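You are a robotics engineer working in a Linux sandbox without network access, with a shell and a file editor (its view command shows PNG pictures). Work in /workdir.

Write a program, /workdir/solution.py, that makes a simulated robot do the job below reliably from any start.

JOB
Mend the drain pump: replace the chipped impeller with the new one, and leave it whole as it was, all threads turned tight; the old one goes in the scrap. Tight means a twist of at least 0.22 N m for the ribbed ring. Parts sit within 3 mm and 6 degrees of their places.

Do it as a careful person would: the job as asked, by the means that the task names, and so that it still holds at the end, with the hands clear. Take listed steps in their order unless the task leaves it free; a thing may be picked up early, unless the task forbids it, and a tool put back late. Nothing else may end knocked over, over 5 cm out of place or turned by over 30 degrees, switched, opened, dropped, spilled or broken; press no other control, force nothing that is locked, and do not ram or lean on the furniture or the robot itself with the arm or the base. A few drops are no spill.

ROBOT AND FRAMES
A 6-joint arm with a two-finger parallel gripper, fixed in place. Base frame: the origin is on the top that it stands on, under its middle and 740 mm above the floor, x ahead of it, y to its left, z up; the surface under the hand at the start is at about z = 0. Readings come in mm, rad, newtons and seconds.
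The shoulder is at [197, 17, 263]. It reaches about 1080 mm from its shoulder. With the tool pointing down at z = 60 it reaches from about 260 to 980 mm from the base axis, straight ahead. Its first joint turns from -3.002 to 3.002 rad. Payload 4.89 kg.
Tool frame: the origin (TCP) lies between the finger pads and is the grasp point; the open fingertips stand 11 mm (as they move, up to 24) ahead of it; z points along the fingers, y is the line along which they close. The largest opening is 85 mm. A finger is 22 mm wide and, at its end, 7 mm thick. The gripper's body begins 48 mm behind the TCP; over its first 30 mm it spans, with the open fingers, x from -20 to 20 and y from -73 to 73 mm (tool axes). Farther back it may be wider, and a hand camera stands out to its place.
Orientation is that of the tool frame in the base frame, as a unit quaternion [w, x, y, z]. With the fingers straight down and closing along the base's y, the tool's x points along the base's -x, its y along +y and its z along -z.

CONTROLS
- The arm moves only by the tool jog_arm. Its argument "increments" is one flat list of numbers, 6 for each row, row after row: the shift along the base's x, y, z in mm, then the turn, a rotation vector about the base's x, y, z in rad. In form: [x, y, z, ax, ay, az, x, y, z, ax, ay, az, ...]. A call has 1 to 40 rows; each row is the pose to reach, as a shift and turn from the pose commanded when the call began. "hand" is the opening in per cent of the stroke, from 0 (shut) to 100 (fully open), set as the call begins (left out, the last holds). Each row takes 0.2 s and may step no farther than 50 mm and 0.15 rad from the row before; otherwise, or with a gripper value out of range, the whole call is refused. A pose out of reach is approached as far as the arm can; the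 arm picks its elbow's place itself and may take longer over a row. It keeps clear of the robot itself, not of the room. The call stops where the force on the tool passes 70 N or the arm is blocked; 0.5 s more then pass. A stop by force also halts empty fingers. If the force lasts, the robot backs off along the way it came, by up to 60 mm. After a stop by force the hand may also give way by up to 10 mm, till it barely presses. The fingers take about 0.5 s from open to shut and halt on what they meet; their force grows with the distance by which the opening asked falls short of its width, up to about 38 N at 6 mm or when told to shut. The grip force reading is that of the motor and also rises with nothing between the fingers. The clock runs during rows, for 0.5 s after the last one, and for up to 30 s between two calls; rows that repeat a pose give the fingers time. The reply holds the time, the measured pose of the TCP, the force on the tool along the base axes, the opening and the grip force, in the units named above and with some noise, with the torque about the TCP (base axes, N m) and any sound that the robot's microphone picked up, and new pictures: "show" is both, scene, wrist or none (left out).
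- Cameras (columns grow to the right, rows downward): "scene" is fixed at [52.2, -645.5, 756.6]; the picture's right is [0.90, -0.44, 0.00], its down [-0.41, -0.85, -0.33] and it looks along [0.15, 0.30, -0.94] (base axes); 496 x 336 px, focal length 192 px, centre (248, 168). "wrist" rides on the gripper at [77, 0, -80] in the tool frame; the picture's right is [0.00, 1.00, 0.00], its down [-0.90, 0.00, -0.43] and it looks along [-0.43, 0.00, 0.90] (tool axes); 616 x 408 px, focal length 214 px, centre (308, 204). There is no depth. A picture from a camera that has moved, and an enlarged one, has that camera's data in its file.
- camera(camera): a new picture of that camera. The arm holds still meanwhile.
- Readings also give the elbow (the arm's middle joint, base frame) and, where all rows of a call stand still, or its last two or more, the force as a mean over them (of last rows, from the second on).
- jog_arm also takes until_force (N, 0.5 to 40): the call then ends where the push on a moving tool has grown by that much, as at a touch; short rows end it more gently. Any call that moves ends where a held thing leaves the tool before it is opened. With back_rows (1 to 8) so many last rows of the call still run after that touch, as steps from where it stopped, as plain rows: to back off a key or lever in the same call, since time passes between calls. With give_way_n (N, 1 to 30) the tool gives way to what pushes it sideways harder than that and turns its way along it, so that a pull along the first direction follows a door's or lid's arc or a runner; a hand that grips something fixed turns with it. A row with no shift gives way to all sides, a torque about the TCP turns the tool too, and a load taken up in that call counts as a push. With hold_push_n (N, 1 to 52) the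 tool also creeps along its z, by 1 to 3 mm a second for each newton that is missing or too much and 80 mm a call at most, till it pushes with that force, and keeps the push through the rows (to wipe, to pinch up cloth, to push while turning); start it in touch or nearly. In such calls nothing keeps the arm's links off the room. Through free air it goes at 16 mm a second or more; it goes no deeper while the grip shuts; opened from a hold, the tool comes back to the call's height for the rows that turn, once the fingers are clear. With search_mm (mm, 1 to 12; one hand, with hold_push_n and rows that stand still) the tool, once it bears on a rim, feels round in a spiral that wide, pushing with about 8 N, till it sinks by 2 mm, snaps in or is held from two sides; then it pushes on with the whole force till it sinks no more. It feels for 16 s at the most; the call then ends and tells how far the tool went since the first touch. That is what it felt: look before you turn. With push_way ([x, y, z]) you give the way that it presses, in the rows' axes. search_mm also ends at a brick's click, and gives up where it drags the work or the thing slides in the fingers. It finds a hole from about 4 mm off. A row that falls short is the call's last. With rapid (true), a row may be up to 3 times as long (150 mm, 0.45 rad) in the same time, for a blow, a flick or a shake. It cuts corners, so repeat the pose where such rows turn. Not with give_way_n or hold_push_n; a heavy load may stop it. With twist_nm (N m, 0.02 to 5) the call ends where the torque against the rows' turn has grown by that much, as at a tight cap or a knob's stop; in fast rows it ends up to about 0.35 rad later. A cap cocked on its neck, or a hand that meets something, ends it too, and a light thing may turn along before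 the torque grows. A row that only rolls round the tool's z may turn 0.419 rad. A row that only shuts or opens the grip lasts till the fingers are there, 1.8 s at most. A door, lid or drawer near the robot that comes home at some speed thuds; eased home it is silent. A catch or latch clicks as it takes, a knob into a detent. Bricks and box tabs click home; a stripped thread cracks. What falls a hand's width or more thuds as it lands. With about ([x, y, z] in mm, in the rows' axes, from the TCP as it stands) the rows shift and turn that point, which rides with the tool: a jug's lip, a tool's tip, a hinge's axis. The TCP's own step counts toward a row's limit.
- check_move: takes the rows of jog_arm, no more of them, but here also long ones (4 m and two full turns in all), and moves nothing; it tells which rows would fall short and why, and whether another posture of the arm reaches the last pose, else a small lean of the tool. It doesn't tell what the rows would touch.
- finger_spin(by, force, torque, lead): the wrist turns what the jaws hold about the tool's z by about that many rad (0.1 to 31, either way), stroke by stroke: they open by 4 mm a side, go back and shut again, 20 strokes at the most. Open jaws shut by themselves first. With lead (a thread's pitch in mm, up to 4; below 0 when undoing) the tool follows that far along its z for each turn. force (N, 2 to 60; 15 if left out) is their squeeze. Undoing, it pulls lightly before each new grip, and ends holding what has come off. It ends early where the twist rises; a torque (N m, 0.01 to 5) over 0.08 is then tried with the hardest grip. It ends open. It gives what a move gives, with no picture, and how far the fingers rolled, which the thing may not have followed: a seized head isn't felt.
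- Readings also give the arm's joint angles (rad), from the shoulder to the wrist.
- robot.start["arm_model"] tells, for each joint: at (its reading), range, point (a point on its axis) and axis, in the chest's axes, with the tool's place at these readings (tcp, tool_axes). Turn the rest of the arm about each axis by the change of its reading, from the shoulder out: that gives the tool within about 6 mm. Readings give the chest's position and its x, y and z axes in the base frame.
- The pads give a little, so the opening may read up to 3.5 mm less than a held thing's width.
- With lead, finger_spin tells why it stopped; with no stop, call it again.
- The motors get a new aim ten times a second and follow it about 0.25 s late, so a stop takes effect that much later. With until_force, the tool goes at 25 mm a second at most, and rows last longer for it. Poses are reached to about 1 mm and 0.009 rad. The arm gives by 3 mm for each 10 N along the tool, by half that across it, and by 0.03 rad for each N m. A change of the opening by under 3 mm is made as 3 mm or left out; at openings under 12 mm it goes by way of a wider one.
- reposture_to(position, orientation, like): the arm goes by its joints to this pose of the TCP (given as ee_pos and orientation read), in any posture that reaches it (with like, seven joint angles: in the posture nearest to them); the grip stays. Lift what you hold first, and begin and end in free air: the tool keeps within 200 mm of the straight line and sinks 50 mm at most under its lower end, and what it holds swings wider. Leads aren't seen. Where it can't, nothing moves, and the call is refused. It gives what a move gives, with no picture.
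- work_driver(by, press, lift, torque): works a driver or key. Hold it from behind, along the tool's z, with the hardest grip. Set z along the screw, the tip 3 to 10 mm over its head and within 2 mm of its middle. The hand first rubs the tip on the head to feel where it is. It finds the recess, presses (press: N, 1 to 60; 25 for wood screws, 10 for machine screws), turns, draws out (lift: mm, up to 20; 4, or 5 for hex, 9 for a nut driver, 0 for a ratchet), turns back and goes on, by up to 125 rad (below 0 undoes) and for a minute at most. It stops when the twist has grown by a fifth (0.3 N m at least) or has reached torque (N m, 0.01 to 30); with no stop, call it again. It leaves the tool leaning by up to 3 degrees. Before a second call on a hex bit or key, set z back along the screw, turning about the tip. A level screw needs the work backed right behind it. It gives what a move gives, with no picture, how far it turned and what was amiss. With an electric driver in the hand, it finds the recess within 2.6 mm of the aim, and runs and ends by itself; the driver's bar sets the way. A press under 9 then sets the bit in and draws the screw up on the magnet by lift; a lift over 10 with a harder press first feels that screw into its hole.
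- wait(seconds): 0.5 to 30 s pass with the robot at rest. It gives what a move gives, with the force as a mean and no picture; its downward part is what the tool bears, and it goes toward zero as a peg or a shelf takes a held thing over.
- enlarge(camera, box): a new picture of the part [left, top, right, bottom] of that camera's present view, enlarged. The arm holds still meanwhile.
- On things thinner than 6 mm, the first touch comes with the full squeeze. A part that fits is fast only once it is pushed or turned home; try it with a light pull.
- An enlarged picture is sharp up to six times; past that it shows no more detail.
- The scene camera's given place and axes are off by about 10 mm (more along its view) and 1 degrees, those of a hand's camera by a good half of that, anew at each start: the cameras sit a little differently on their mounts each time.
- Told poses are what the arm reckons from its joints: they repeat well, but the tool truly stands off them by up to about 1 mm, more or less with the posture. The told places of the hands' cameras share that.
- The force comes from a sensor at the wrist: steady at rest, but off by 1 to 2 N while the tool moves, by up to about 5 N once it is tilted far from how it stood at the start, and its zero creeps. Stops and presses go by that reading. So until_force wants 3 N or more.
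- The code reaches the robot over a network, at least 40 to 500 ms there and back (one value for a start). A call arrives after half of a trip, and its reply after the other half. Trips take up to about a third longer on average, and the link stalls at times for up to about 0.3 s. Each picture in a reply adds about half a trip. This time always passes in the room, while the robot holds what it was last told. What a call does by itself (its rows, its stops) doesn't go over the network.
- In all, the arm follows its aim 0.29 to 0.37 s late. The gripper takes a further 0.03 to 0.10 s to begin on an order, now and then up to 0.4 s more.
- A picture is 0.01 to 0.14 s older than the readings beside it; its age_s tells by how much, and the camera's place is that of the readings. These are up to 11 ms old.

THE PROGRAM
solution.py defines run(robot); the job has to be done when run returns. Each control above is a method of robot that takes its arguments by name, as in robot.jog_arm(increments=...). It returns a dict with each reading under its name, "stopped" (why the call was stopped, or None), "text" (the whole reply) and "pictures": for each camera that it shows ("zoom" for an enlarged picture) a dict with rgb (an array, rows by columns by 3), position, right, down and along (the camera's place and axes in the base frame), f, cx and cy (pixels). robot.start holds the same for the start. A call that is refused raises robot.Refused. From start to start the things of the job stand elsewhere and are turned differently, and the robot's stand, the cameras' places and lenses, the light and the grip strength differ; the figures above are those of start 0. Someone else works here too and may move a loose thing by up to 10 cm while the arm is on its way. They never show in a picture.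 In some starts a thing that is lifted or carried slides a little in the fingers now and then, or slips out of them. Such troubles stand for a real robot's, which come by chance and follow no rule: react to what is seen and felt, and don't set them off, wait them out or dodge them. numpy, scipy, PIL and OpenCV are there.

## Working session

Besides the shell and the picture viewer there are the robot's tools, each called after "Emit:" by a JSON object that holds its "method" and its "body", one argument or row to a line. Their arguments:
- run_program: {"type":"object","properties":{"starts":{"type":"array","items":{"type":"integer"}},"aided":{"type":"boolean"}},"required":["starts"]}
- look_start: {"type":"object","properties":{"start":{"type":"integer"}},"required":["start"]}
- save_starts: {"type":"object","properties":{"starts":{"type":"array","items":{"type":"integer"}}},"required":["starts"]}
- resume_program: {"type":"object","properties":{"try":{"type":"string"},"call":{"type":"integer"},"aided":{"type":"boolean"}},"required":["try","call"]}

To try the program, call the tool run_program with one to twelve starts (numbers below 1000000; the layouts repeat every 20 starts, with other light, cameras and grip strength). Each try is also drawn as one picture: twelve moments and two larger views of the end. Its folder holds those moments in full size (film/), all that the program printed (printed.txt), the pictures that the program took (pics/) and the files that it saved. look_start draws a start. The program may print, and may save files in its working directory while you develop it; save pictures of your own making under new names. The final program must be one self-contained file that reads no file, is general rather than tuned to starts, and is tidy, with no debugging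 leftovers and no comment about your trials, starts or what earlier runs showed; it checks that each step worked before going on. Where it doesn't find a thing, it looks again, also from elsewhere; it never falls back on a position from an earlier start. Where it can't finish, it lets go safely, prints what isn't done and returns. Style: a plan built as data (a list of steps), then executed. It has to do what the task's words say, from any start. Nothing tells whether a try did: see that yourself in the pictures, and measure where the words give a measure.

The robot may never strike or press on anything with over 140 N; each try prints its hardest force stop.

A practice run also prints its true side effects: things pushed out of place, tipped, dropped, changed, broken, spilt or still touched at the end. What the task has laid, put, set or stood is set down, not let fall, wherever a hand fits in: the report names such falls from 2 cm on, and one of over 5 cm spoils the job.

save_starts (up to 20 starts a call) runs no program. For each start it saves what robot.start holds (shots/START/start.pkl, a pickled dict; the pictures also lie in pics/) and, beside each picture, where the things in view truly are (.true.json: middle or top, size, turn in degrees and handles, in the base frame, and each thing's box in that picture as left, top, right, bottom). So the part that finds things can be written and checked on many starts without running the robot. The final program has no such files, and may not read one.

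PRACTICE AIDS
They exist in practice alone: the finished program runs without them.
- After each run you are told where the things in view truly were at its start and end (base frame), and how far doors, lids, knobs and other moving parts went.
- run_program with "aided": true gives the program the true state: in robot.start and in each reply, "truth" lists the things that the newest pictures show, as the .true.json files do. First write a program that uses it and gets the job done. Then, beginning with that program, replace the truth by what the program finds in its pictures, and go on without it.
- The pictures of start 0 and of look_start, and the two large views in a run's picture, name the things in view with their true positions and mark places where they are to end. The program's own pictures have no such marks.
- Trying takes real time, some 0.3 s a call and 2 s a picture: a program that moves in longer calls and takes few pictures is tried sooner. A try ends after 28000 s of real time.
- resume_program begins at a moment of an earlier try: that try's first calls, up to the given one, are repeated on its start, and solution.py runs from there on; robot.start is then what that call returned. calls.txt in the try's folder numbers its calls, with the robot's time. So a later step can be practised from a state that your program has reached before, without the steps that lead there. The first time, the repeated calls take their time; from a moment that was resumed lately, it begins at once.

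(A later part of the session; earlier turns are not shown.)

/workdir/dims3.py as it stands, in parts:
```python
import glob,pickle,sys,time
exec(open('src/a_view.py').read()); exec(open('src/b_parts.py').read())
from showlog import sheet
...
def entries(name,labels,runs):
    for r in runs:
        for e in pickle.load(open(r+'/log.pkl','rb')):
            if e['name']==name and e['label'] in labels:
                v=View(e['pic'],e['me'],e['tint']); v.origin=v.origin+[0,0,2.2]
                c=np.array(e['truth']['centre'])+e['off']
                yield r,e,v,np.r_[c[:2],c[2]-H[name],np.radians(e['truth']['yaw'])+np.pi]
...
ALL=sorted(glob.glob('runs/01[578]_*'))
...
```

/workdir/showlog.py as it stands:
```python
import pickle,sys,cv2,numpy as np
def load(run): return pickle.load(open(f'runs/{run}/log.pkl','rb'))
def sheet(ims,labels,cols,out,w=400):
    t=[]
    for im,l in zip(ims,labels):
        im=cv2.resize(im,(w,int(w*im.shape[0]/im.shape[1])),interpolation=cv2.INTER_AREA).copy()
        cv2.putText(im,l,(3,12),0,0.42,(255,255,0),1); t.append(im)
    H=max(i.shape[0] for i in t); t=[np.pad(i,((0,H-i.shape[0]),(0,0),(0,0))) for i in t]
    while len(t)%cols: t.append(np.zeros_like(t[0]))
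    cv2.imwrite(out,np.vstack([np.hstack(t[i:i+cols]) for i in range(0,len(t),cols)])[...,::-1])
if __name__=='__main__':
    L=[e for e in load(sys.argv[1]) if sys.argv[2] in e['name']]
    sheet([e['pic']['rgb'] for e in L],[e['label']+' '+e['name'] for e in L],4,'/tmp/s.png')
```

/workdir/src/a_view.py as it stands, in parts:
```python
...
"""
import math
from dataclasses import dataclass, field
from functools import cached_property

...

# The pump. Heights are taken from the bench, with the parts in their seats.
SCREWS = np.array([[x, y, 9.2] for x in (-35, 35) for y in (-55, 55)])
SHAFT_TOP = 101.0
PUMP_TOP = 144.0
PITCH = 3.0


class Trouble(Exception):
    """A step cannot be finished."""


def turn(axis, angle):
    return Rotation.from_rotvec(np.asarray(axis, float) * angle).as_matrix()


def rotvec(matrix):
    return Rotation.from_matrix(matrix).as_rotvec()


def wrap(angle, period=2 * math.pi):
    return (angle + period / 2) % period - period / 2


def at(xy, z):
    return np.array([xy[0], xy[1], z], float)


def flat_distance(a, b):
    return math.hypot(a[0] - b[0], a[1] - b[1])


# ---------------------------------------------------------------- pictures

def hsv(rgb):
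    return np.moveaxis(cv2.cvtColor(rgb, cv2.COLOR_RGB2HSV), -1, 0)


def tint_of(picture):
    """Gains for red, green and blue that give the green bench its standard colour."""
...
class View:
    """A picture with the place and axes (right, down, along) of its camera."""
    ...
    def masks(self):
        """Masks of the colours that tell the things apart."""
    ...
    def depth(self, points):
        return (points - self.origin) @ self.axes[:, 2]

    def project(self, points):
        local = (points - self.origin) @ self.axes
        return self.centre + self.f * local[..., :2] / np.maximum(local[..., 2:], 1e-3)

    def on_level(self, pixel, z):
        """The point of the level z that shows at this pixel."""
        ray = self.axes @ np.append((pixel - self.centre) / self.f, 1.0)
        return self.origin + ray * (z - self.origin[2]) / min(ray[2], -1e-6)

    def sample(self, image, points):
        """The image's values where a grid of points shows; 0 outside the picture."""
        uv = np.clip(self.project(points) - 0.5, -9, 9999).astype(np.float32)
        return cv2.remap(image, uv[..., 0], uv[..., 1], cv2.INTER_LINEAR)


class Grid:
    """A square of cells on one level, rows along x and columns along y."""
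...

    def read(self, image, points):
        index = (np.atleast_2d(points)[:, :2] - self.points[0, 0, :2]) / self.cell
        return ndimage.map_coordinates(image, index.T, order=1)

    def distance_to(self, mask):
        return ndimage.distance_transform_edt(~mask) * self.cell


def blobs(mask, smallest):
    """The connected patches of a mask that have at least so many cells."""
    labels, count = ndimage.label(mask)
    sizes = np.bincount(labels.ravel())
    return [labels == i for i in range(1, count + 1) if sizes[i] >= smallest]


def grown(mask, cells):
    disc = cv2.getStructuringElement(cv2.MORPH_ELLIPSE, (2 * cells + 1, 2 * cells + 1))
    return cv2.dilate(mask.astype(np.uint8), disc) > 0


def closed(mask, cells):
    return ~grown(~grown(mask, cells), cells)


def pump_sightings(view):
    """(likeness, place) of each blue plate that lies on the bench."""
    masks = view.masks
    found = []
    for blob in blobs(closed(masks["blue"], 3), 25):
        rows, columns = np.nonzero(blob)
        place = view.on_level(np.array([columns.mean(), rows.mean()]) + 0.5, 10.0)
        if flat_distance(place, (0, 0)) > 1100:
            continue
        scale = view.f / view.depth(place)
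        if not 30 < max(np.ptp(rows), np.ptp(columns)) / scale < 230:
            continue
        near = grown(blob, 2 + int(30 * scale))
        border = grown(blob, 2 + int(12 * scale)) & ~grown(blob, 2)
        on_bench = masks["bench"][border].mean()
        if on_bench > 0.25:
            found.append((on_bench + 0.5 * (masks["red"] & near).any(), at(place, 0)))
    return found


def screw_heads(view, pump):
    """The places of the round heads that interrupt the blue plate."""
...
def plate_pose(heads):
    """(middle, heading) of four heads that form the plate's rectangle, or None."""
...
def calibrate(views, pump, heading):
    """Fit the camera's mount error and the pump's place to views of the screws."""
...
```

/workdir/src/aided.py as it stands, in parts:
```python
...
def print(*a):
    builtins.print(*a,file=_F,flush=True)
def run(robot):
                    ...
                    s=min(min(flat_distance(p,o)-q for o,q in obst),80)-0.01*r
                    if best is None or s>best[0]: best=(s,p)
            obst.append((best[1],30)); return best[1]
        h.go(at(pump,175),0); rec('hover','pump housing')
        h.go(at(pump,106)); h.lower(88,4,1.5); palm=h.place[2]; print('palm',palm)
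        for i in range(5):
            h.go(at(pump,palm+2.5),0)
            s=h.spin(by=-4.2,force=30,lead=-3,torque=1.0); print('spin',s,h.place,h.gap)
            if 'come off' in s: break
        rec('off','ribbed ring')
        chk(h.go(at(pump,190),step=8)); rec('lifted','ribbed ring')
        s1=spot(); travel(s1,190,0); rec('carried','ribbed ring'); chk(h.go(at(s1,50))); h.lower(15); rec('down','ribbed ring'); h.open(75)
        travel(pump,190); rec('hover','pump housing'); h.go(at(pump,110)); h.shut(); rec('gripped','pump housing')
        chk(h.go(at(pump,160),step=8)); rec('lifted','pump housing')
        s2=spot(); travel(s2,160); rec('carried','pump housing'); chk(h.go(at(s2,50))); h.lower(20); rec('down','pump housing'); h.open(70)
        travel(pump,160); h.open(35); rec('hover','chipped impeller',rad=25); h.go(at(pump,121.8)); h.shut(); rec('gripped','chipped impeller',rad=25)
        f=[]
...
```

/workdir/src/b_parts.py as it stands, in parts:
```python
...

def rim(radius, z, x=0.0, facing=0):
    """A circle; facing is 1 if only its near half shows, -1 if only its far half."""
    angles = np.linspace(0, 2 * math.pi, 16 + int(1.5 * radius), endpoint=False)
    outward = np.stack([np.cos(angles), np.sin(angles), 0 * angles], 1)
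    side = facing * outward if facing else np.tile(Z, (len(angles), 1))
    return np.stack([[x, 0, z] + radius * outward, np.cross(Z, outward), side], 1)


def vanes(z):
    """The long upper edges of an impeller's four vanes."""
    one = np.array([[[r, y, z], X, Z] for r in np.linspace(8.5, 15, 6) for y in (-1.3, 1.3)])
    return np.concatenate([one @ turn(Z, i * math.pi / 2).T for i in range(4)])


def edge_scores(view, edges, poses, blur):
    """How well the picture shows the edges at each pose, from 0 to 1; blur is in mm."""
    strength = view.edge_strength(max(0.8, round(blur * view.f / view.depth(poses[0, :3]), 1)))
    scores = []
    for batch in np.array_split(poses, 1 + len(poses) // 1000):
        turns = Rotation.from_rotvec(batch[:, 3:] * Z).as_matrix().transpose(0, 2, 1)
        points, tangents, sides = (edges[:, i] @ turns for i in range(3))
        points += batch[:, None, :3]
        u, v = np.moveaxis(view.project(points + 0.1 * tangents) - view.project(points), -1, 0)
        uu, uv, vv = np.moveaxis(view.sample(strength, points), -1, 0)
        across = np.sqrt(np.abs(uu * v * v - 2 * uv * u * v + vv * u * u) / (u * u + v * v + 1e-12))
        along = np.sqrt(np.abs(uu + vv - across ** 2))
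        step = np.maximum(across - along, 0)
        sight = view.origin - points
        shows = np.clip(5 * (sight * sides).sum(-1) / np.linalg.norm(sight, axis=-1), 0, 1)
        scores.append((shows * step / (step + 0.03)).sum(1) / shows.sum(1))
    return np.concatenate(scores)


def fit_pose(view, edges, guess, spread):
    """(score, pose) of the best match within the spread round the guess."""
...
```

```bash
cd /workdir && cat > t5.py <<'E'
from dims3 import *
from multiprocessing import Pool
IMP=[rim(6.9,24),rim(3.2,24),rim(15.8,1,facing=1)]
E={'new impeller':np.concatenate(IMP+[vanes(12.5)]),'chipped impeller':np.concatenate(IMP+[vanes(8.5)]),
 'ribbed ring':np.concatenate([rim(21.5,20),rim(28.3,20),rim(28.3,0,facing=1)]),
 'pump housing':np.concatenate([rim(7.9,66,5),rim(10,66,5),rim(4.4,56,-13.2),rim(6.4,56,-13.2),rim(21,36,facing=1),rim(24.5,2,facing=1)])}
PER={'new impeller':np.pi/2,'chipped impeller':np.pi/2,'ribbed ring':0,'pump housing':2*np.pi}
SEAT={'new impeller':84,'chipped impeller':84,'ribbed ring':66,'pump housing':78}
def job(a):
    model,name,labels,where=a; out=[]
    for r,e,v,p in entries(name,labels,ALL[::5]):
        if (p[2]>50)!=(where=='pump'): continue
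        if where=='pump': g=np.r_[p[:2],SEAT[model]+12,0]; sp=(2,2,15,PER[model]/2)
        else: g=np.r_[p[:2],0,0]; sp=(12,12,0,PER[model]/2)
        s,q=fit_pose(v,E[model],g,sp); out.append(np.r_[s,q[2],np.hypot(*(q-p)[:2])])
    o=np.array(out)
    return f"{model:17}on {name} {labels} {where} n={len(o)} score {o[:,0].min():.2f}..{o[:,0].max():.2f} z {o[:,1].min():.1f}..{o[:,1].max():.1f} xy<{o[:,2].max():.1f}"
J=[(m,n,['hover'],'bench') for m in E for n in E if m!=n and 'chip' not in m+n]
J+=[('ribbed ring','pump housing',['end'],'pump'),('ribbed ring','pump housing',['survey'],'pump'),('ribbed ring','pump housing',['fitted'],'pump'),('pump housing','new impeller',['fitted'],'pump'),('pump housing','pump housing',['end','survey'],'pump'),('new impeller','pump housing',['fitted'],'pump'),('new impeller','new impeller',['fitted'],'pump'),('chipped impeller','chipped impeller',['hover'],'pump'),('new impeller','chipped impeller',['hover'],'pump')]
if __name__=='__main__':
    cv2.setNumThreads(1)
    with Pool(2) as P:
        for l in P.imap(job,J): print(l,flush=True)
E
time OMP_NUM_THREADS=1 python3 t5.py
```

```text
new impeller     on ribbed ring ['hover'] bench n=8 score 0.14..0.17 z 0.0..0.0 xy<16.3
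new impeller     on pump housing ['hover'] bench n=7 score 0.18..0.22 z 0.0..0.0 xy<16.0
ribbed ring      on new impeller ['hover'] bench n=7 score 0.07..0.08 z 0.0..0.0 xy<13.9
ribbed ring      on pump housing ['hover'] bench n=7 score 0.23..0.26 z 0.0..0.0 xy<5.9
pump housing     on new impeller ['hover'] bench n=7 score 0.11..0.13 z 0.0..0.0 xy<16.5
pump housing     on ribbed ring ['hover'] bench n=8 score 0.19..0.22 z 0.0..0.0 xy<6.1
ribbed ring      on pump housing ['end'] pump n=7 score 0.38..0.46 z 65.8..68.1 xy<1.3
ribbed ring      on pump housing ['survey'] pump n=8 score 0.54..0.58 z 66.0..68.7 xy<0.6
ribbed ring      on pump housing ['fitted'] pump n=7 score 0.26..0.33 z 62.7..90.9 xy<3.6
pump housing     on new impeller ['fitted'] pump n=7 score 0.12..0.13 z 73.5..78.2 xy<2.4
pump housing     on pump housing ['end', 'survey'] pump n=15 score 0.67..0.74 z 74.9..77.6 xy<0.9
new impeller     on pump housing ['fitted'] pump n=7 score 0.26..0.28 z 102.7..110.0 xy<4.0
new impeller     on new impeller ['fitted'] pump n=7 score 0.65..0.70 z 84.0..84.8 xy<0.9
chipped impeller on chipped impeller ['hover'] pump n=8 score 0.58..0.61 z 83.6..84.6 xy<0.8
new impeller     on chipped impeller ['hover'] pump n=8 score 0.56..0.58 z 83.1..84.5 xy<0.8
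real	0m37.858s
user	1m11.081s
sys	0m2.705s
```

```bash
cd /workdir && python3 - <<'E'
s=open('src/a_view.py').read()
s=s.replace("from dataclasses import dataclass, field","from dataclasses import dataclass")
s=s.replace('''# The pump. Heights are taken from the bench, with the parts in their seats.
SCREWS = np.array([[x, y, 9.2] for x in (-35, 35) for y in (-55, 55)])
SHAFT_TOP = 101.0
PUMP_TOP = 144.0
PITCH = 3.0


class Trouble(Exception):
    """A step cannot be finished."""
''','''# The pump, measured from its axis and from the bench.
SCREWS = np.array([[x, y, 9.2] for x in (-35, 35) for y in (-55, 55)])
PLATE_RADIUS = 85.0
MOTOR = [(48.0, 66.0), (27.0, 101.0)]  # radius and top of the body, and of the neck with the shaft
PITCH = 3.0
TWIST = 0.33  # N m on the ring: half as much again as the job asks for

HOVER = 60.0  # over the grip: the hand looks at a part from there
CRUISE = 195.0  # a held part clears the pump at this height of the TCP
HIGH = 350.0  # the hand clears everything on the bench at this height
ATTEMPTS = 6


class Setback(Exception):
    """Something went amiss, and the step has to be begun anew."""


class Trouble(Exception):
    """A step cannot be finished."""
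''')
s=s.replace('''    def read(self, image, points):
        index = (np.atleast_2d(points)[:, :2] - self.points[0, 0, :2]) / self.cell
        return ndimage.map_coordinates(image, index.T, order=1)

    def distance_to(self, mask):
        return ndimage.distance_transform_edt(~mask) * self.cell

''','')
s=s.replace('''def pump_sightings(view):''','''def sightings(view, colour, z, size):
    """The places of the patches of a colour that lie on the bench and have about this size."""
    found = []
    for blob in blobs(closed(view.masks[colour], 2), 12):
        outline = cv2.convexHull(np.argwhere(blob)[:, ::-1].astype(np.float32))[:, 0] + 0.5
        middle, sides, _ = cv2.minAreaRect(np.float32([view.on_level(pixel, z)[:2] for pixel in outline]))
        border = grown(blob, 6) & ~grown(blob, 2)
        if 0.6 * size < min(sides) and max(sides) < 2.5 * size and view.masks["bench"][border].mean() > 0.4:
            found.append(at(middle, 0))
    return found


def pump_sightings(view):''')
s+='''

class Space:
    """The room over the bench: a cell is free if some view shows the bare bench through it."""

    CELL = 10.0

    def __init__(self, views, middle, left_out):
        self.corner = at(middle, 0) + self.CELL * np.array([-45, -45, 0.5])
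        points = self.corner + self.CELL * np.moveaxis(np.indices((91, 91, 30)), 0, -1)
        free = np.zeros(points.shape[:-1], bool)
        for view in views:
            bench = cv2.medianBlur(view.masks["bench"].astype(np.uint8), 5)
            free |= view.sample(bench, points.reshape(-1, 30, 3)).reshape(free.shape) > 0
        for place, radius in left_out:
            free |= np.linalg.norm(points[..., :2] - place[:2], axis=-1) < radius
        self.distances = (ndimage.distance_transform_edt(free) - 0.5) * self.CELL

    def room(self, points, cylinders):
        """The distance of each point from the cells that are taken and from (place, radius, top)."""
        room = ndimage.map_coordinates(self.distances, ((points - self.corner) / self.CELL).T,
                                       order=1, mode="nearest")
        for place, radius, top in cylinders:
            beside = np.linalg.norm(points[:, :2] - place[:2], axis=1) - radius
            room = np.minimum(room, np.hypot(np.maximum(beside, 0), np.maximum(points[:, 2] - top, 0)))
        return room
'''
open('src/a_view.py','w').write(s)

s=open('src/b_parts.py').read()
s=s.replace('''def edge_scores(''','''@dataclass(frozen=True, eq=False)
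class Part:
    name: str
    colour: str
    edges: np.ndarray
    radius: float
    height: float
    symmetry: float  # the turn after which it looks the same; 0 if it is round
    width: float  # between the shut fingers
    opening: float  # of the fingers that go round it
    grip: float  # the TCP's height over its underside
    seat: float  # its underside's height in the finished pump
    rest: float  # the height to which it sinks on the pump under a light push


HUB_AND_DISC = [rim(6.9, 24), rim(3.2, 24), rim(15.8, 1, facing=1)]
OLD = Part("chipped impeller", "orange", np.concatenate(HUB_AND_DISC + [vanes(8.5)]), radius=16, height=24,
           symmetry=math.pi / 2, width=14, opening=35, grip=37.8, seat=84, rest=96)
NEW = Part("new impeller", "pale", np.concatenate(HUB_AND_DISC + [vanes(12.5)]), radius=16, height=24,
           symmetry=math.pi / 2, width=14, opening=35, grip=37.8, seat=84, rest=96)
HOUSING = Part("housing", "pale",
               np.concatenate([rim(7.9, 66, 5), rim(10, 66, 5), rim(4.4, 56, -13.2), rim(6.4, 56, -13.2),
                               rim(21, 36, facing=1), rim(24.5, 2, facing=1)]), radius=24.5, height=66,
               symmetry=2 * math.pi, width=42, opening=70, grip=41, seat=78, rest=78)
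RING = Part("ring", "red", np.concatenate([rim(21.5, 20), rim(28.3, 20), rim(28.3, 0, facing=1)]),
            radius=29, height=20, symmetry=0, width=57, opening=78, grip=30, seat=66, rest=72)
RING_ROUND_HOUSING = np.concatenate([rim(21.5, 20, facing=1), rim(28.3, 20, facing=1), rim(28.3, 0, facing=1)])
TRAY_WIDTH, TRAY_RIM, TRAY_FLOOR = 100.0, 24.0, 4.0


def turn_between(part, pose, goal):
    """The smallest turn about the vertical that makes the part stand as in the goal."""
    return wrap(goal[3] - pose[3], part.symmetry) if part.symmetry else 0.0


def edge_scores(''')
s=s.replace('''def rim(radius, z, x=0.0, facing=0):
    """A circle; facing is 1 if only its near half shows, -1 if only its far half."""
    angles = np.linspace(0, 2 * math.pi, 16 + int(1.5 * radius), endpoint=False)
    outward = np.stack([np.cos(angles), np.sin(angles), 0 * angles], 1)
    side = facing * outward if facing else np.tile(Z, (len(angles), 1))
''','''def rim(radius, z, x=0.0, near_half=False):
    """A level circle, of which all shows or only the half that is nearer to the camera."""
    outward = circle(16 + int(1.5 * radius))
    side = outward if near_half else np.tile(Z, (len(outward), 1))
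''').replace('facing=1','near_half=True')
s+='''

def match(view, part, edges, guess, spread):
    """The part's pose near the guess, or None if the view doesn't show its edges and colour there."""
    score, pose = fit_pose(view, edges, guess, spread)
    points = pose[:3] + edges[:, 0] @ turn(Z, pose[3]).T
    coloured = view.sample(grown(view.masks[part.colour], 3).astype(np.uint8), points[None])
    return pose if score > 0.35 and coloured.mean() > 0.25 else None
'''
open('src/b_parts.py','w').write(s)
s=open('src/a_view.py').read()
s=s.replace('''def flat_distance(a, b):
    return math.hypot(a[0] - b[0], a[1] - b[1])
''','''def flat_distance(a, b):
    return math.hypot(a[0] - b[0], a[1] - b[1])


def circle(count):
    """So many level unit vectors, evenly spread."""
    angles = np.linspace(0, 2 * math.pi, count, endpoint=False)
    return np.stack([np.cos(angles), np.sin(angles), 0 * angles], 1)
''')
open('src/a_view.py','w').write(s)
E
cat > src/c_hand.py <<'E'


# ---------------------------------------------------------------- the hand

STRAIGHT_DOWN = np.diag([-1.0, 1.0, -1.0])
PALM = 48.0
FULL_GAP = 85.0
WRIST_RANGE = 2.8


def pointing_down(yaw):
    return turn(Z, yaw) @ STRAIGHT_DOWN


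def hand_balls(place, yaw, gap):
    """Middles and radii of balls that cover the fingers, the gripper and its camera."""
    finger = np.array([[0, gap / 2 + 5, 10, 12], [0, gap / 2 + 16, -20, 16], [0, 53, -58, 20]])
    balls = np.vstack([finger, finger * [1, -1, 1, 1], [[0, 0, -90, 45], [0, 0, -170, 55], [77, 0, -95, 30]]])
    return place + balls[:, :3] @ pointing_down(yaw).T, balls[:, 3]


class Hand:
    """The arm, its gripper and its camera. Keeps track of the pose last commanded."""

    def __init__(self, robot):
        self.robot = robot
        self.reading = robot.start
        self.aim, self.aim_axes = self.place, self.axes
        self.lens = robot.start["pictures"]["wrist"]
        told = View(self.lens)
        self.mount = self.axes.T @ (told.origin - self.place), self.axes.T @ told.axes
        self.mount_error = np.zeros(6)
        self.tint = tint_of(self.lens)

    @property
    def place(self):
        return np.array(self.reading["ee_pos"], float)

    @property
    def axes(self):
        w, x, y, z = self.reading["orientation"]
        return Rotation.from_quat([x, y, z, w]).as_matrix()

    @property
    def gap(self):
        return self.reading["finger_gap"]

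    @property
    def push(self):
        return self.reading["force"][2]

    @property
    def twist(self):
        return self.reading["torque"][2]

    @property
    def yaw(self):
        """The turn about the vertical, counted so that it never jumps within the wrist's range."""
        joints = self.reading["joint angles"]
        by_joints = joints[0] - joints[-1]
        roll = self.aim_axes @ STRAIGHT_DOWN
        return by_joints + wrap(math.atan2(roll[1, 0] - roll[0, 1], roll[0, 0] + roll[1, 1]) - by_joints)

    def wrist_yaw(self, place, yaw):
        """The same direction as the wrist reaches it at this place, or None if it doesn't."""
        swing = wrap(math.atan2(place[1], place[0]) - math.atan2(self.aim[1], self.aim[0]))
        middle = self.reading["joint angles"][0] + swing
        roll = wrap(yaw - middle)
        return middle + roll if abs(roll) < WRIST_RANGE else None

    def reaches(self, places):
        rows = [np.r_[place - self.aim, 0, 0, 0] for place in places]
        return "would fall short" not in self.robot.check_move(increments=np.ravel(rows).tolist())

    def rebase(self):
        self.aim, self.aim_axes = self.place, self.axes

    def run_rows(self, poses, **options):
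        """Pass through these (place, axes); True if a touch or the arm's reach ended that early."""
        for first in range(0, len(poses), 40):
            batch = poses[first:first + 40]
            rows = [np.r_[place - self.aim, rotvec(axes @ self.aim_axes.T)] for place, axes in batch]
            self.reading = self.robot.jog_arm(increments=np.ravel(rows).tolist(), **options)
            self.aim, self.aim_axes = batch[-1]
            stopped = self.reading["stopped"]
            if stopped or "out of reach" in self.reading["text"]:
                self.rebase()
                if stopped and ("until_force" not in options or "left the tool" in stopped):
                    raise Setback(stopped)
                return True
        return False

    def move(self, place=None, axes=None, step=35.0, rest=0, **options):
        """Go along a straight line, then stand still for so many rows."""
        place = self.aim if place is None else np.asarray(place, float)
        axes = self.aim_axes if axes is None else axes
        shift, swing = place - self.aim, rotvec(axes @ self.aim_axes.T)
        count = max(1, math.ceil(np.linalg.norm(shift) / step), math.ceil(np.linalg.norm(swing) / 0.14))
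        poses = [(self.aim + shift * i / count, turn(swing, i / count) @ self.aim_axes)
                 for i in range(1, count + 1)]
        return self.run_rows(poses + poses[-1:] * rest, **options)

    def go(self, place, yaw=None, step=35.0):
        """Move through free air, pointing down; True if the arm fell short."""
        yaw = self.yaw if yaw is None else yaw
        if abs(yaw - self.yaw) > 2.8:
            self.move((self.aim + place) / 2, pointing_down((self.yaw + yaw) / 2), step)
        return self.move(place, pointing_down(yaw), step)

    def rise(self, z, step=35.0):
        if self.aim[2] < z - 1:
            self.move(at(self.aim, z), step=step)

    def centre_on(self, place):
        """Trim the last tenths of a millimetre, which the joints' friction leaves."""
        for _ in range(3):
            miss = at(place[:2] - self.place[:2], 0)
            if np.linalg.norm(miss) < 0.35:
                break
            self.move(self.aim + 0.6 * miss)

    def lower(self, z, force=5.0, step=3.0):
        """Sink to the height z; True if something was touched before."""
        return self.move(at(self.aim, z), step=step, until_force=force)

    def stir(self, middle, radius):
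        """Slide once round a small circle, with a light push on what is underneath."""
        middle = at(middle, self.place[2] - 2.5)
        self.run_rows([(middle + radius * way, self.aim_axes) for way in [*circle(12), X, 0 * X]])

    def roll(self, angle, rest=0):
        self.move(axes=turn(Z, angle) @ self.aim_axes, rest=rest)

    def open(self, gap):
        self.move(rest=2, hand=100 * gap / FULL_GAP)

    def shut(self):
        self.move(rest=3, hand=0)

    def spin(self, by, torque):
        """Turn the ring along its thread, clockwise from above; returns why that ended early."""
        self.reading = self.robot.finger_spin(by=by, force=30, torque=torque, lead=math.copysign(PITCH, by))
        self.rebase()
        return self.reading["stopped"] or ""

    def look(self):
        picture = self.robot.camera(camera="wrist")["pictures"]["wrist"]
        self.tint = tint_of(picture)
        return View(picture, self.mount_error, self.tint)

    def look_at(self, point, radius):
        """An enlarged view of everything within the radius round the point."""
        right, down, along = (self.axes @ self.mount[1]).T
        whole = View({**self.lens, "position": self.place + self.axes @ self.mount[0],
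                      "right": right, "down": down, "along": along}, self.mount_error)
        size = np.array(self.lens["rgb"].shape[1::-1])
        half = np.minimum(radius * whole.f / max(whole.depth(point), 1) * size / size[1], size / 2)
        middle = np.clip(whole.project(point), half, size - half)
        box = np.rint(np.r_[middle - half, middle + half]).astype(int).tolist()
        picture = self.robot.enlarge(camera="wrist", box=box)["pictures"]["zoom"]
        return View(picture, self.mount_error, self.tint)
E
cat > src/d_job.py <<'E'


# ---------------------------------------------------------------- the job

class Job:
    """What is known of the bench, and the skills of which the plan's steps are made."""

    def __init__(self, robot):
        self.hand = Hand(robot)
        self.first_views = [View(picture) for picture in robot.start["pictures"].values()]
        self.heading = self.hand.yaw  # the hand's usual yaw
        self.pump = self.tray = self.space = None
        self.ring_level = None  # the TCP's height for turning the ring
        self.poses = {}  # where each part that isn't held was last seen
        self.homes = {}  # how each part has to sit in the pump
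        self.held = None
        self.left_at = {}  # where each part was let go or lost

    # Looking

    def look_over(self, place):
        """A whole view, with the camera high over the place."""
        hand = self.hand
        hand.rise(HIGH)
        hand.go(at(place[:3] - pointing_down(self.heading) @ hand.mount[0], HIGH), self.heading)
        return hand.look()

    def lookouts(self, place):
        """Places to look from, ever farther from the given one."""
        ways = circle(4) @ turn(Z, self.heading + math.pi / 4).T
        return at(place, 0) + np.vstack([np.zeros(3), 170 * ways, 300 * circle(4)])

    def on_pump(self, pose):
        return flat_distance(pose, self.pump) < 8

    def measure(self, part, guess, spread=10):
        """The pose of a part that stands near the guess, or None."""
        view = self.hand.look_at(guess[:3] + part.height / 2 * Z, 0.4 * part.height + part.radius + spread)
        turns = part.symmetry / 2
        if not self.on_pump(guess):
            return match(view, part, part.edges, guess, (spread, spread, 0, turns))
        middle = np.r_[self.pump[:2], part.seat + 15, guess[3]]
        if part is RING:
            return match(view, part, RING_ROUND_HOUSING, middle, (0, 0, 18, 0))
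        return match(view, part, part.edges, middle, (2, 2, 18, turns))

    def search(self, part, near):
        """Look for a part from high up, first near the given place."""
        for lookout in self.lookouts(near):
            view = self.look_over(lookout)
            guesses = [np.r_[place, 0] for place in sightings(view, part.colour, part.height / 2, 2 * part.radius)
                       if flat_distance(place, self.pump) > 45]
            if part in self.left_at and flat_distance(near, self.pump) < PLATE_RADIUS:
                guesses.append(np.r_[self.pump[:2], part.seat, 0])
            for guess in sorted(guesses, key=lambda guess: flat_distance(guess, near))[:5]:
                pose = self.measure(part, guess, spread=14)
                if pose is not None:
                    return pose
        raise Trouble(f"the {part.name} is not to be seen standing anywhere")

    def locate(self, part):
        """Hover over the part with the fingers open, and return its pose."""
        for _ in range(ATTEMPTS):
            if part not in self.poses:
                self.poses[part] = self.search(part, self.left_at[part])
            guess = self.poses[part]
            self.travel(guess[:3] + (part.grip + HOVER) * Z, self.grasp_yaw(part, guess), part.opening)
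            pose = self.measure(part, guess)
            if pose is not None:
                self.poses[part] = pose
                return pose
            self.left_at[part] = self.poses.pop(part)
        raise Trouble(f"the {part.name} does not show from close by")

    def pose_in_hand(self, part, yaw):
        """The held part's pose; it may have slid in the fingers."""
        guess = np.r_[self.hand.place - part.grip * Z, yaw]
        view = self.hand.look_at(guess[:3] + part.height / 2 * Z, 0.4 * part.height + part.radius + 4)
        pose = match(view, part, part.edges, guess, (3, 1, 12, min(part.symmetry / 2, 0.5)))
        if pose is None:
            raise Setback(f"the {part.name} sits askew in the fingers")
        return pose

    def find_tray(self):
        for lookout in self.lookouts(self.pump if self.tray is None else self.tray):
            found = sightings(self.look_over(lookout), "orange", TRAY_RIM, TRAY_WIDTH)
            if found:
                return min(found, key=lambda place: flat_distance(place, lookout))
        raise Trouble("the scrap tray is not to be seen")

    # Keeping clear of things

    def room(self, points, but=None):
        things = [(self.pump, radius, top) for radius, top in MOTOR]
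        things += [(pose, part.radius, pose[2] + part.height) for part, pose in self.poses.items() if part is not but]
        return self.space.room(points, things)

    def hand_room(self, place, yaw, gap, but=None):
        middles, radii = hand_balls(place, yaw, gap)
        return (self.room(middles, but) - radii).min()

    def roomiest_yaw(self, part, place, yaws):
        """Of these yaws, the one that leaves the hand room round the part with least turning."""
        yaws = [self.hand.wrist_yaw(place, yaw) for yaw in yaws]
        return max((yaw for yaw in yaws if yaw is not None),
                   key=lambda yaw: min(self.hand_room(place + part.grip * Z, yaw, part.opening, part), 20)
                   - 2 * abs(yaw - self.heading))

    def grasp_yaw(self, part, pose):
        """An impeller is taken with a vane towards the camera, so that its turn shows in the hand."""
        count = 4 if part in (OLD, NEW) else 12
        first = pose[3] if part.symmetry else self.heading
        yaws = first + np.arange(count) * 2 * math.pi / count
        if self.on_pump(pose):
            return min(self.heading + wrap(yaws - self.heading), key=lambda yaw: abs(yaw - self.heading))
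        if part is HOUSING:
            later = turn_between(part, pose, self.homes[part])
            yaws = [yaw for yaw in yaws if self.hand.wrist_yaw(self.pump, yaw + later) is not None]
        return self.roomiest_yaw(part, pose[:3], yaws)

    def travel(self, place, yaw, gap=None):
        """Go to a place in free air, over whatever is in the way, and set the fingers' gap."""
        hand = self.hand
        if flat_distance(hand.aim, place) > 12 or abs(yaw - hand.yaw) > 0.6:
            way = np.linspace(np.r_[hand.aim[:2], hand.yaw], np.r_[place[:2], yaw], 30)
            clear = all(self.hand_room(at(pose, CRUISE), pose[2], hand.gap) > 10 for pose in way)
            z = max(CRUISE if clear else HIGH, place[2])
            hand.rise(z)
            hand.go(at(place, z if clear else max(z, hand.aim[2])), yaw)
        if gap is not None and abs(hand.gap - gap) > 3:
            hand.open(gap)
        if hand.go(place, yaw):
            raise Trouble(f"the arm does not reach {np.round(place).tolist()}")

    def free_spot(self, part):
        """A place on the bench with room all round, which the arm still reaches if the part is shifted."""
        spots = Grid(self.pump, 300, 30).points.reshape(-1, 3)
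        room = np.min([self.room(spots + z * Z) for z in (5, 50, 100)], 0)
        merit = np.minimum(room, 120) - 0.2 * np.linalg.norm(spots - self.pump, axis=1)
        best = [spots[i] for i in np.argsort(-merit) if room[i] > part.radius + 35]
        for margin in (100, 50, 0):
            for spot in best[:60]:
                if self.hand.reaches([at(spot, CRUISE), *(spot + part.grip * Z + margin * circle(8))]):
                    return spot
        raise Trouble("there is no free place on the bench")

    # Taking and putting

    def holds(self, part):
        return abs(self.hand.gap - part.width) < 3

    def grasp(self, part):
        """Go down round the part that was just located, make sure that it is still there, and shut."""
        hand, pose = self.hand, self.poses[part]
        z = pose[2] + part.grip
        if part is RING and self.on_pump(pose):
            z = max(z, self.ring_level)
        self.travel(at(pose, hand.aim[2]), self.grasp_yaw(part, pose))
        if hand.lower(z, step=4):
            raise Setback(f"the fingers met something beside the {part.name}")
        hand.centre_on(pose)
        if not self.on_pump(pose):
            seen = self.measure(part, pose, spread=4)
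            if seen is None or flat_distance(seen, pose) > 2:
                raise Setback(f"the {part.name} has been moved")
        hand.shut()
        if not self.holds(part):
            raise Setback(f"the fingers missed the {part.name}")
        self.held = part
        del self.poses[part]

    def release(self, pose):
        """Take the load off the held part, open, and note that it stands at this pose."""
        hand, part = self.hand, self.held
        hand.move(hand.place, hand.axes, step=4)
        hand.open(part.opening)
        self.held, self.poses[part] = None, pose
        hand.rise(hand.aim[2] + HOVER)

    def pump_top(self):
        return max([MOTOR[1][1]] + [pose[2] + part.height for part, pose in self.poses.items() if self.on_pump(pose)])

    def unscrew(self):
        for _ in range(10):
            if "come off" in self.hand.spin(by=-4.2, torque=1.0):
                return
            self.hand.go(at(self.pump, self.ring_level), self.heading)
        raise Setback("the ring does not come off its thread")

    def take(self, part):
        """Grasp the part that was just located and lift it clear; returns the turn from the hand to it."""
        hand, pose = self.hand, self.poses[part]
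        self.grasp(part)
        if self.on_pump(pose):
            if part is RING and pose[2] < RING.rest + 6:
                self.unscrew()
            hand.rise(hand.aim[2] + 30, step=2)
            hand.rise(self.pump_top() + part.grip + 10, step=8)
        else:
            hand.rise(hand.aim[2] + 30, step=10)
        if not self.holds(part):
            raise Setback(f"the {part.name} slipped out")
        return pose[3] - hand.yaw

    def set_down(self, place, turned):
        """Lower the held part until the surface at this place bears it, and let go."""
        hand, part = self.hand, self.held
        yaw = self.roomiest_yaw(part, place, self.heading + np.arange(12) * math.pi / 6)
        self.travel(place + (part.grip + HOVER) * Z, yaw)
        touched = hand.lower(place[2] + part.grip - 15, force=4, step=2.5)
        if not touched or hand.place[2] > place[2] + part.grip + 12:
            raise Setback(f"the {part.name} did not come to stand where it should")
        self.release(np.r_[hand.place[:2], place[2], hand.yaw + turned])

    def let_go(self):
        """Put down whatever is held, or note where it was lost, and rise."""
        hand, part = self.hand, self.held
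        if part is not None and self.holds(part):
            hand.rise(CRUISE, step=8)
            self.set_down(self.free_spot(part), 0.0)
        elif part is not None:
            self.held, self.left_at[part] = None, hand.place
            hand.open(part.opening)
        hand.rise(CRUISE)

    def feel_down(self, middle, z, force):
        """Sink to the height z, circling gently where the held part catches; returns what is missing."""
        hand = self.hand
        for radius in (0, 0.9, 1.5, 2.1, 2.7):
            if radius:
                hand.stir(middle, radius)
            hand.lower(z - 1.5, force, step=2)
            if hand.place[2] < z + 2:
                break
        return hand.place[2] - z

    def press_home(self, z):
        hand = self.hand
        for _ in range(20):
            hand.move(hand.aim - 3 * Z, step=1.5)
            if hand.place[2] < z - 1 or hand.push > 45:
                return

    def insert(self, turned):
        """Set the held part on the pump."""
        hand, part = self.hand, self.held
        home = self.homes[part]
        axis = self.poses[HOUSING] if part is RING else self.pump
        yaw = self.heading
        if part.symmetry:
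            yaw += wrap(home[3] - turned - self.heading, part.symmetry)
        self.travel(at(axis, self.pump_top() + part.grip + 15), hand.wrist_yaw(axis, yaw) or yaw)
        pose = self.pose_in_hand(part, hand.yaw + turned)
        correction = turn_between(part, pose, home)
        offset = turn(Z, correction) @ (pose[:3] - hand.place)
        middle = at(axis, self.pump_top() + 5) - offset
        hand.go(middle, hand.yaw + correction)
        hand.centre_on(middle)
        z = part.rest - offset[2]
        if part is RING:
            z = max(z, self.ring_level - 1)
        if self.feel_down(middle, z, force=10 if part is NEW else 5) > 4.5:
            raise Setback(f"the {part.name} does not go on")
        if part is NEW:
            self.press_home(part.seat - offset[2])
        self.release(home)

    def is_home(self, part, pose, above=2.0):
        return flat_distance(pose, self.pump) < 2.2 and pose[2] < part.seat + above

    def straighten(self, part):
        """Turn a part that was just located in the pump until it stands as it has to."""
        for _ in range(ATTEMPTS):
            miss = turn_between(part, self.poses[part], self.homes[part])
            if abs(miss) < math.radians(2):
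                return
            self.grasp(part)
            self.hand.roll(miss, rest=2)
            self.release(self.homes[part])
            self.locate(part)
        raise Trouble(f"the {part.name} cannot be turned straight")

    def bears_twist(self):
        """Grip the ring and turn it on until the wrist measures the full twist."""
        hand = self.hand
        hand.go(at(self.pump, self.ring_level))
        idle = hand.twist
        hand.shut()
        for _ in range(40):
            if not self.holds(RING) or hand.twist - idle >= TWIST:
                break
            hand.roll(-0.008, rest=1)
        tight = self.holds(RING) and hand.twist - idle >= TWIST
        hand.move(hand.place, hand.axes)
        hand.open(RING.opening)
        return tight

    # The steps

    def find_pump(self):
        """Find the pump by the screws of its plate, which also tell how the camera truly sits."""
        hand = self.hand
        seen = sorted((sighting for view in self.first_views for sighting in pump_sightings(view)),
                      key=lambda sighting: -sighting[0])
        for lookout in [place for _, place in seen[:3]] + list(self.lookouts(hand.place)):
            seen = pump_sightings(self.look_over(lookout))
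            if not seen:
                continue
            place = max(seen, key=lambda sighting: sighting[0])[1]
            self.look_over(place)
            plate = plate_pose(np.array(screw_heads(hand.look_at(place, 120), place)))
            if plate is None:
                continue
            views = []
            for x, y, z, yaw in [(0, 0, HIGH, 0), (0, 0, 220, -math.pi), (-77, 0, 200, -math.pi),
                                 (77, 0, 200, 0), (30, 70, 200, 0), (30, -70, 200, 0), (0, 0, 185, 0)]:
                hand.go(plate[0] + turn(Z, plate[1]) @ [x, y, z], plate[1] + yaw)
                views.append(hand.look_at(at(plate[0], SCREWS[0, 2]), 70))
            fit = calibrate(views, *plate)
            if fit is not None:
                hand.mount_error, self.pump, self.heading = fit
                return
        raise Trouble("the pump is not to be seen")

    def survey(self):
        """Find the loose things and the free room, and note how the housing and the ring sit."""
        views = [self.look_over(lookout) for lookout in self.lookouts(self.pump)[1:5]]
        self.poses[NEW] = self.search(NEW, self.pump)
        self.tray = self.find_tray()
        views += [self.look_over(self.poses[NEW]), self.look_over(self.tray)]
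        self.space = Space(views, self.pump, [(self.pump, PLATE_RADIUS), (self.poses[NEW], 2 * NEW.radius)])
        for part in (HOUSING, RING):
            self.poses[part] = np.r_[self.pump[:2], part.seat, self.heading]
            self.homes[part] = self.locate(part)
            if not self.is_home(part, self.homes[part]):
                raise Trouble(f"the {part.name} is not in its seat")
        nozzle_level = HOUSING.seat + HOUSING.height - PALM
        self.hand.go(at(self.pump, nozzle_level + 12))
        if not self.hand.lower(nozzle_level - 8, force=4, step=1.5):
            raise Trouble("the pump's top is not to be felt")
        self.ring_level = self.hand.place[2] + 3.5
        self.hand.rise(RING.seat + RING.grip + HOVER)

    def put_aside(self, part):
        if self.on_pump(self.locate(part)):
            spot = self.free_spot(part)
            self.set_down(spot, self.take(part))
            self.locate(part)

    def scrap(self, part):
        if NEW not in self.homes:
            self.poses[part] = np.r_[self.pump[:2], part.seat, self.heading]
            self.homes[NEW] = self.locate(part)
        if flat_distance(self.locate(part), self.tray) > TRAY_WIDTH / 2:
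            turned = self.take(part)
            self.tray = self.find_tray()
            self.set_down(at(self.tray, TRAY_FLOOR), turned)
            if flat_distance(self.locate(part), self.tray) > TRAY_WIDTH / 2:
                raise Setback(f"the {part.name} is not in the tray")

    def fit(self, part):
        above = RING.rest - RING.seat + 5.5 if part is RING else 2.0
        if not self.is_home(part, self.locate(part), above):
            self.insert(self.take(part))
            if not self.is_home(part, self.locate(part), above):
                raise Setback(f"the {part.name} is not home")
        self.straighten(part)

    def tighten(self):
        hand = self.hand
        self.locate(HOUSING)
        self.straighten(HOUSING)
        hand.open(RING.opening)
        for _ in range(12):
            hand.go(at(self.pump, self.ring_level))
            if hand.spin(by=3.1, torque=TWIST):
                break
        tight = self.bears_twist()
        hand.rise(CRUISE)
        housing = self.locate(HOUSING)
        if not (tight and self.is_home(RING, self.locate(RING)) and self.is_home(HOUSING, housing)
                and abs(turn_between(HOUSING, housing, self.homes[HOUSING])) < math.radians(4)):
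            hand.go(at(self.pump, self.ring_level))
            hand.spin(by=-2.0, torque=1.0)
            raise Setback("the ring is not tight on a straight housing")

    def withdraw(self):
        self.hand.open(FULL_GAP)
        self.hand.rise(HIGH)


PLAN = [
    ("find the pump", Job.find_pump, ()),
    ("look over the bench", Job.survey, ()),
    ("unscrew the ring and put it aside", Job.put_aside, (RING,)),
    ("lift the housing off and put it aside", Job.put_aside, (HOUSING,)),
    ("pull the chipped impeller off and put it in the scrap", Job.scrap, (OLD,)),
    ("push the new impeller on", Job.fit, (NEW,)),
    ("put the housing back", Job.fit, (HOUSING,)),
    ("put the ring back", Job.fit, (RING,)),
    ("turn the ring tight", Job.tighten, ()),
    ("take the hand away", Job.withdraw, ()),
]


def carry_out(job, skill, parts):
    """Every step begins by looking and ends by checking, so after a setback it can be begun anew."""
    for attempt in range(ATTEMPTS):
        try:
            if attempt:
                job.let_go()
            return skill(job, *parts)
        except Setback as setback:
            print(f"Setback: {setback}")
    raise Trouble(f"{ATTEMPTS} attempts failed")


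def run(robot):
    job = Job(robot)
    for done, (words, skill, parts) in enumerate(PLAN):
        try:
            carry_out(job, skill, parts)
        except (Trouble, robot.Refused) as trouble:
            print(f"Could not {words}: {trouble}")
            print("Not done: " + "; ".join(step[0] for step in PLAN[done:]))
            job.give_up()
            return
    print("The pump is mended.")
E
cat > src/z_dev.py <<'E'


import builtins, pickle, functools
_F=open('dev.txt','w'); _D=[0]; _J=[None]; _BAD=[]
def _fmt(a):
    if isinstance(a,Part): return a.name
    if isinstance(a,np.ndarray): return str(np.round(a,2).tolist()) if a.size<8 else '..'
    if isinstance(a,(float,np.floating)): return '%.2f'%a
    if isinstance(a,(tuple,list)): return '('+','.join(map(_fmt,a))+')'
    if isinstance(a,View): return 'view'
    return str(a)[:110]
def _log(*a):
    h=_J[0].hand if _J[0] else None
    builtins.print('%4.0f'%(h.reading['time'] if h else 0),' '*_D[0]+' '.join(map(str,a)),file=_F,flush=True)
def print(*a): _log('PRINT',*a); builtins.print(*a)
def _trace(owner,name,state=False):
    f=getattr(owner,name)
    @functools.wraps(f)
    def g(self,*a,**k):
        if owner is Job: _J[0]=self
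        _D[0]+=1
        try: r=f(self,*a,**k)
        except Exception as e:
            _D[0]-=1; _log(name,_fmt(a),'RAISES',repr(e)[:150]); raise
        _D[0]-=1; h=self.hand if owner is Job else self
        _log(name,_fmt(a),_fmt(tuple(k.values())) if k else '','->',_fmt(r),*(['| tcp',_fmt(h.place),'yaw %.2f'%h.yaw,'gap',h.gap,'Fz',h.push,'Tz',h.twist] if state else []))
        return r
    setattr(owner,name,g)
for n in 'search locate pose_in_hand find_tray free_spot let_go straighten find_pump'.split(): _trace(Job,n)
for n in 'grasp take set_down feel_down press_home bears_twist'.split(): _trace(Job,n,True)
for n in 'spin lower stir roll'.split(): _trace(Hand,n,True)
_fp=fit_pose
def fit_pose(view,edges,guess,spread):
    r=_fp(view,edges,guess,spread); _BAD.append((view.picture,_J[0].hand.mount_error,view.tint,edges,guess,spread,r)); return r
_m=match
def match(view,part,edges,guess,spread):
    r=_m(view,part,edges,guess,spread); s,pose=_BAD[-1][-1]
    col=view.sample(grown(view.masks[part.colour],3).astype(np.uint8),(pose[:3]+edges[:,0]@turn(Z,pose[3]).T)[None]).mean()
    _log('  match',len(_BAD)-1,part.name,'score %.2f colour %.2f'%(s,col),_fmt(pose),'' if r is not None else 'NONE'); return r
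PLAN=[(w,getattr(Job,s.__name__),p) for w,s,p in PLAN]
_co=carry_out
def carry_out(job,skill,parts):
    _J[0]=job; _log('=====',skill.__name__,_fmt(parts)); return _co(job,skill,parts)
_run=run
def run(robot):
    try: _run(robot)
    finally:
        j=_J[0]; pickle.dump(dict(fits=_BAD,space=None if j.space is None else (j.space.corner,j.space.distances.astype(np.float16))),open('log.pkl','wb'))
E
python3 - <<'E'
s=open('/workdir/src/d_job.py').read()
s=s.replace('''    def feel_down(self''','''    def give_up(self):
        """Leave nothing in the hand, and the hand clear."""
        try:
            self.let_go()
        except (Setback, Trouble):
            with suppress(Setback):
                self.hand.lower(25)
            self.hand.open(FULL_GAP if self.held is None else self.held.opening)
        with suppress(Setback):
            self.hand.rise(HIGH)

    def feel_down(self''')
open('/workdir/src/d_job.py','w').write(s)
s=open('/workdir/src/a_view.py').read()
s=s.replace("import math\n","import math\nfrom contextlib import suppress\n")
open('/workdir/src/a_view.py','w').write(s)
E
cat > mk.sh <<'E'
#!/bin/sh
cd /workdir; cat src/a_view.py src/b_parts.py src/c_hand.py src/d_job.py "$@" > solution.py; python3 -c "import ast;ast.parse(open('solution.py').read())"; wc -l solution.py
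E
chmod +x mk.sh; ./mk.sh src/z_dev.py
```

```text
1024 solution.py
```

Emit:
{"method": "run_program", "body": {
  "starts": [5]
}}

```text
start 5: the program ran to its end; ended at 547 s after 246 calls; force stops 0; side effects: none; picture: runs/020_start5/film.png
truly, at the start (base frame, mm): new impeller middle [310.0, -581.0, 12.0], turned -139.0 degrees; pump housing middle [255.0, -400.0, 111.0], turned -90.0 degrees; ribbed ring middle [255.0, -400.0, 76.0], turned -90.0 degrees; scrap top [247.0, -761.0, 4.0], turned -97.0 degrees
truly, at the end (base frame, mm): pump housing middle [255.0, -400.0, 111.0], turned -90.0 degrees; ribbed ring middle [255.0, -400.0, 76.0], turned 173.0 degrees; chipped impeller middle [247.0, -761.0, 16.0], turned -89.0 degrees; scrap top [247.0, -761.0, 4.0], turned -97.0 degrees; drain pump leaflet middle [515.0, -481.0, 133.0], turned -71.0 degrees
The pump is mended.
```

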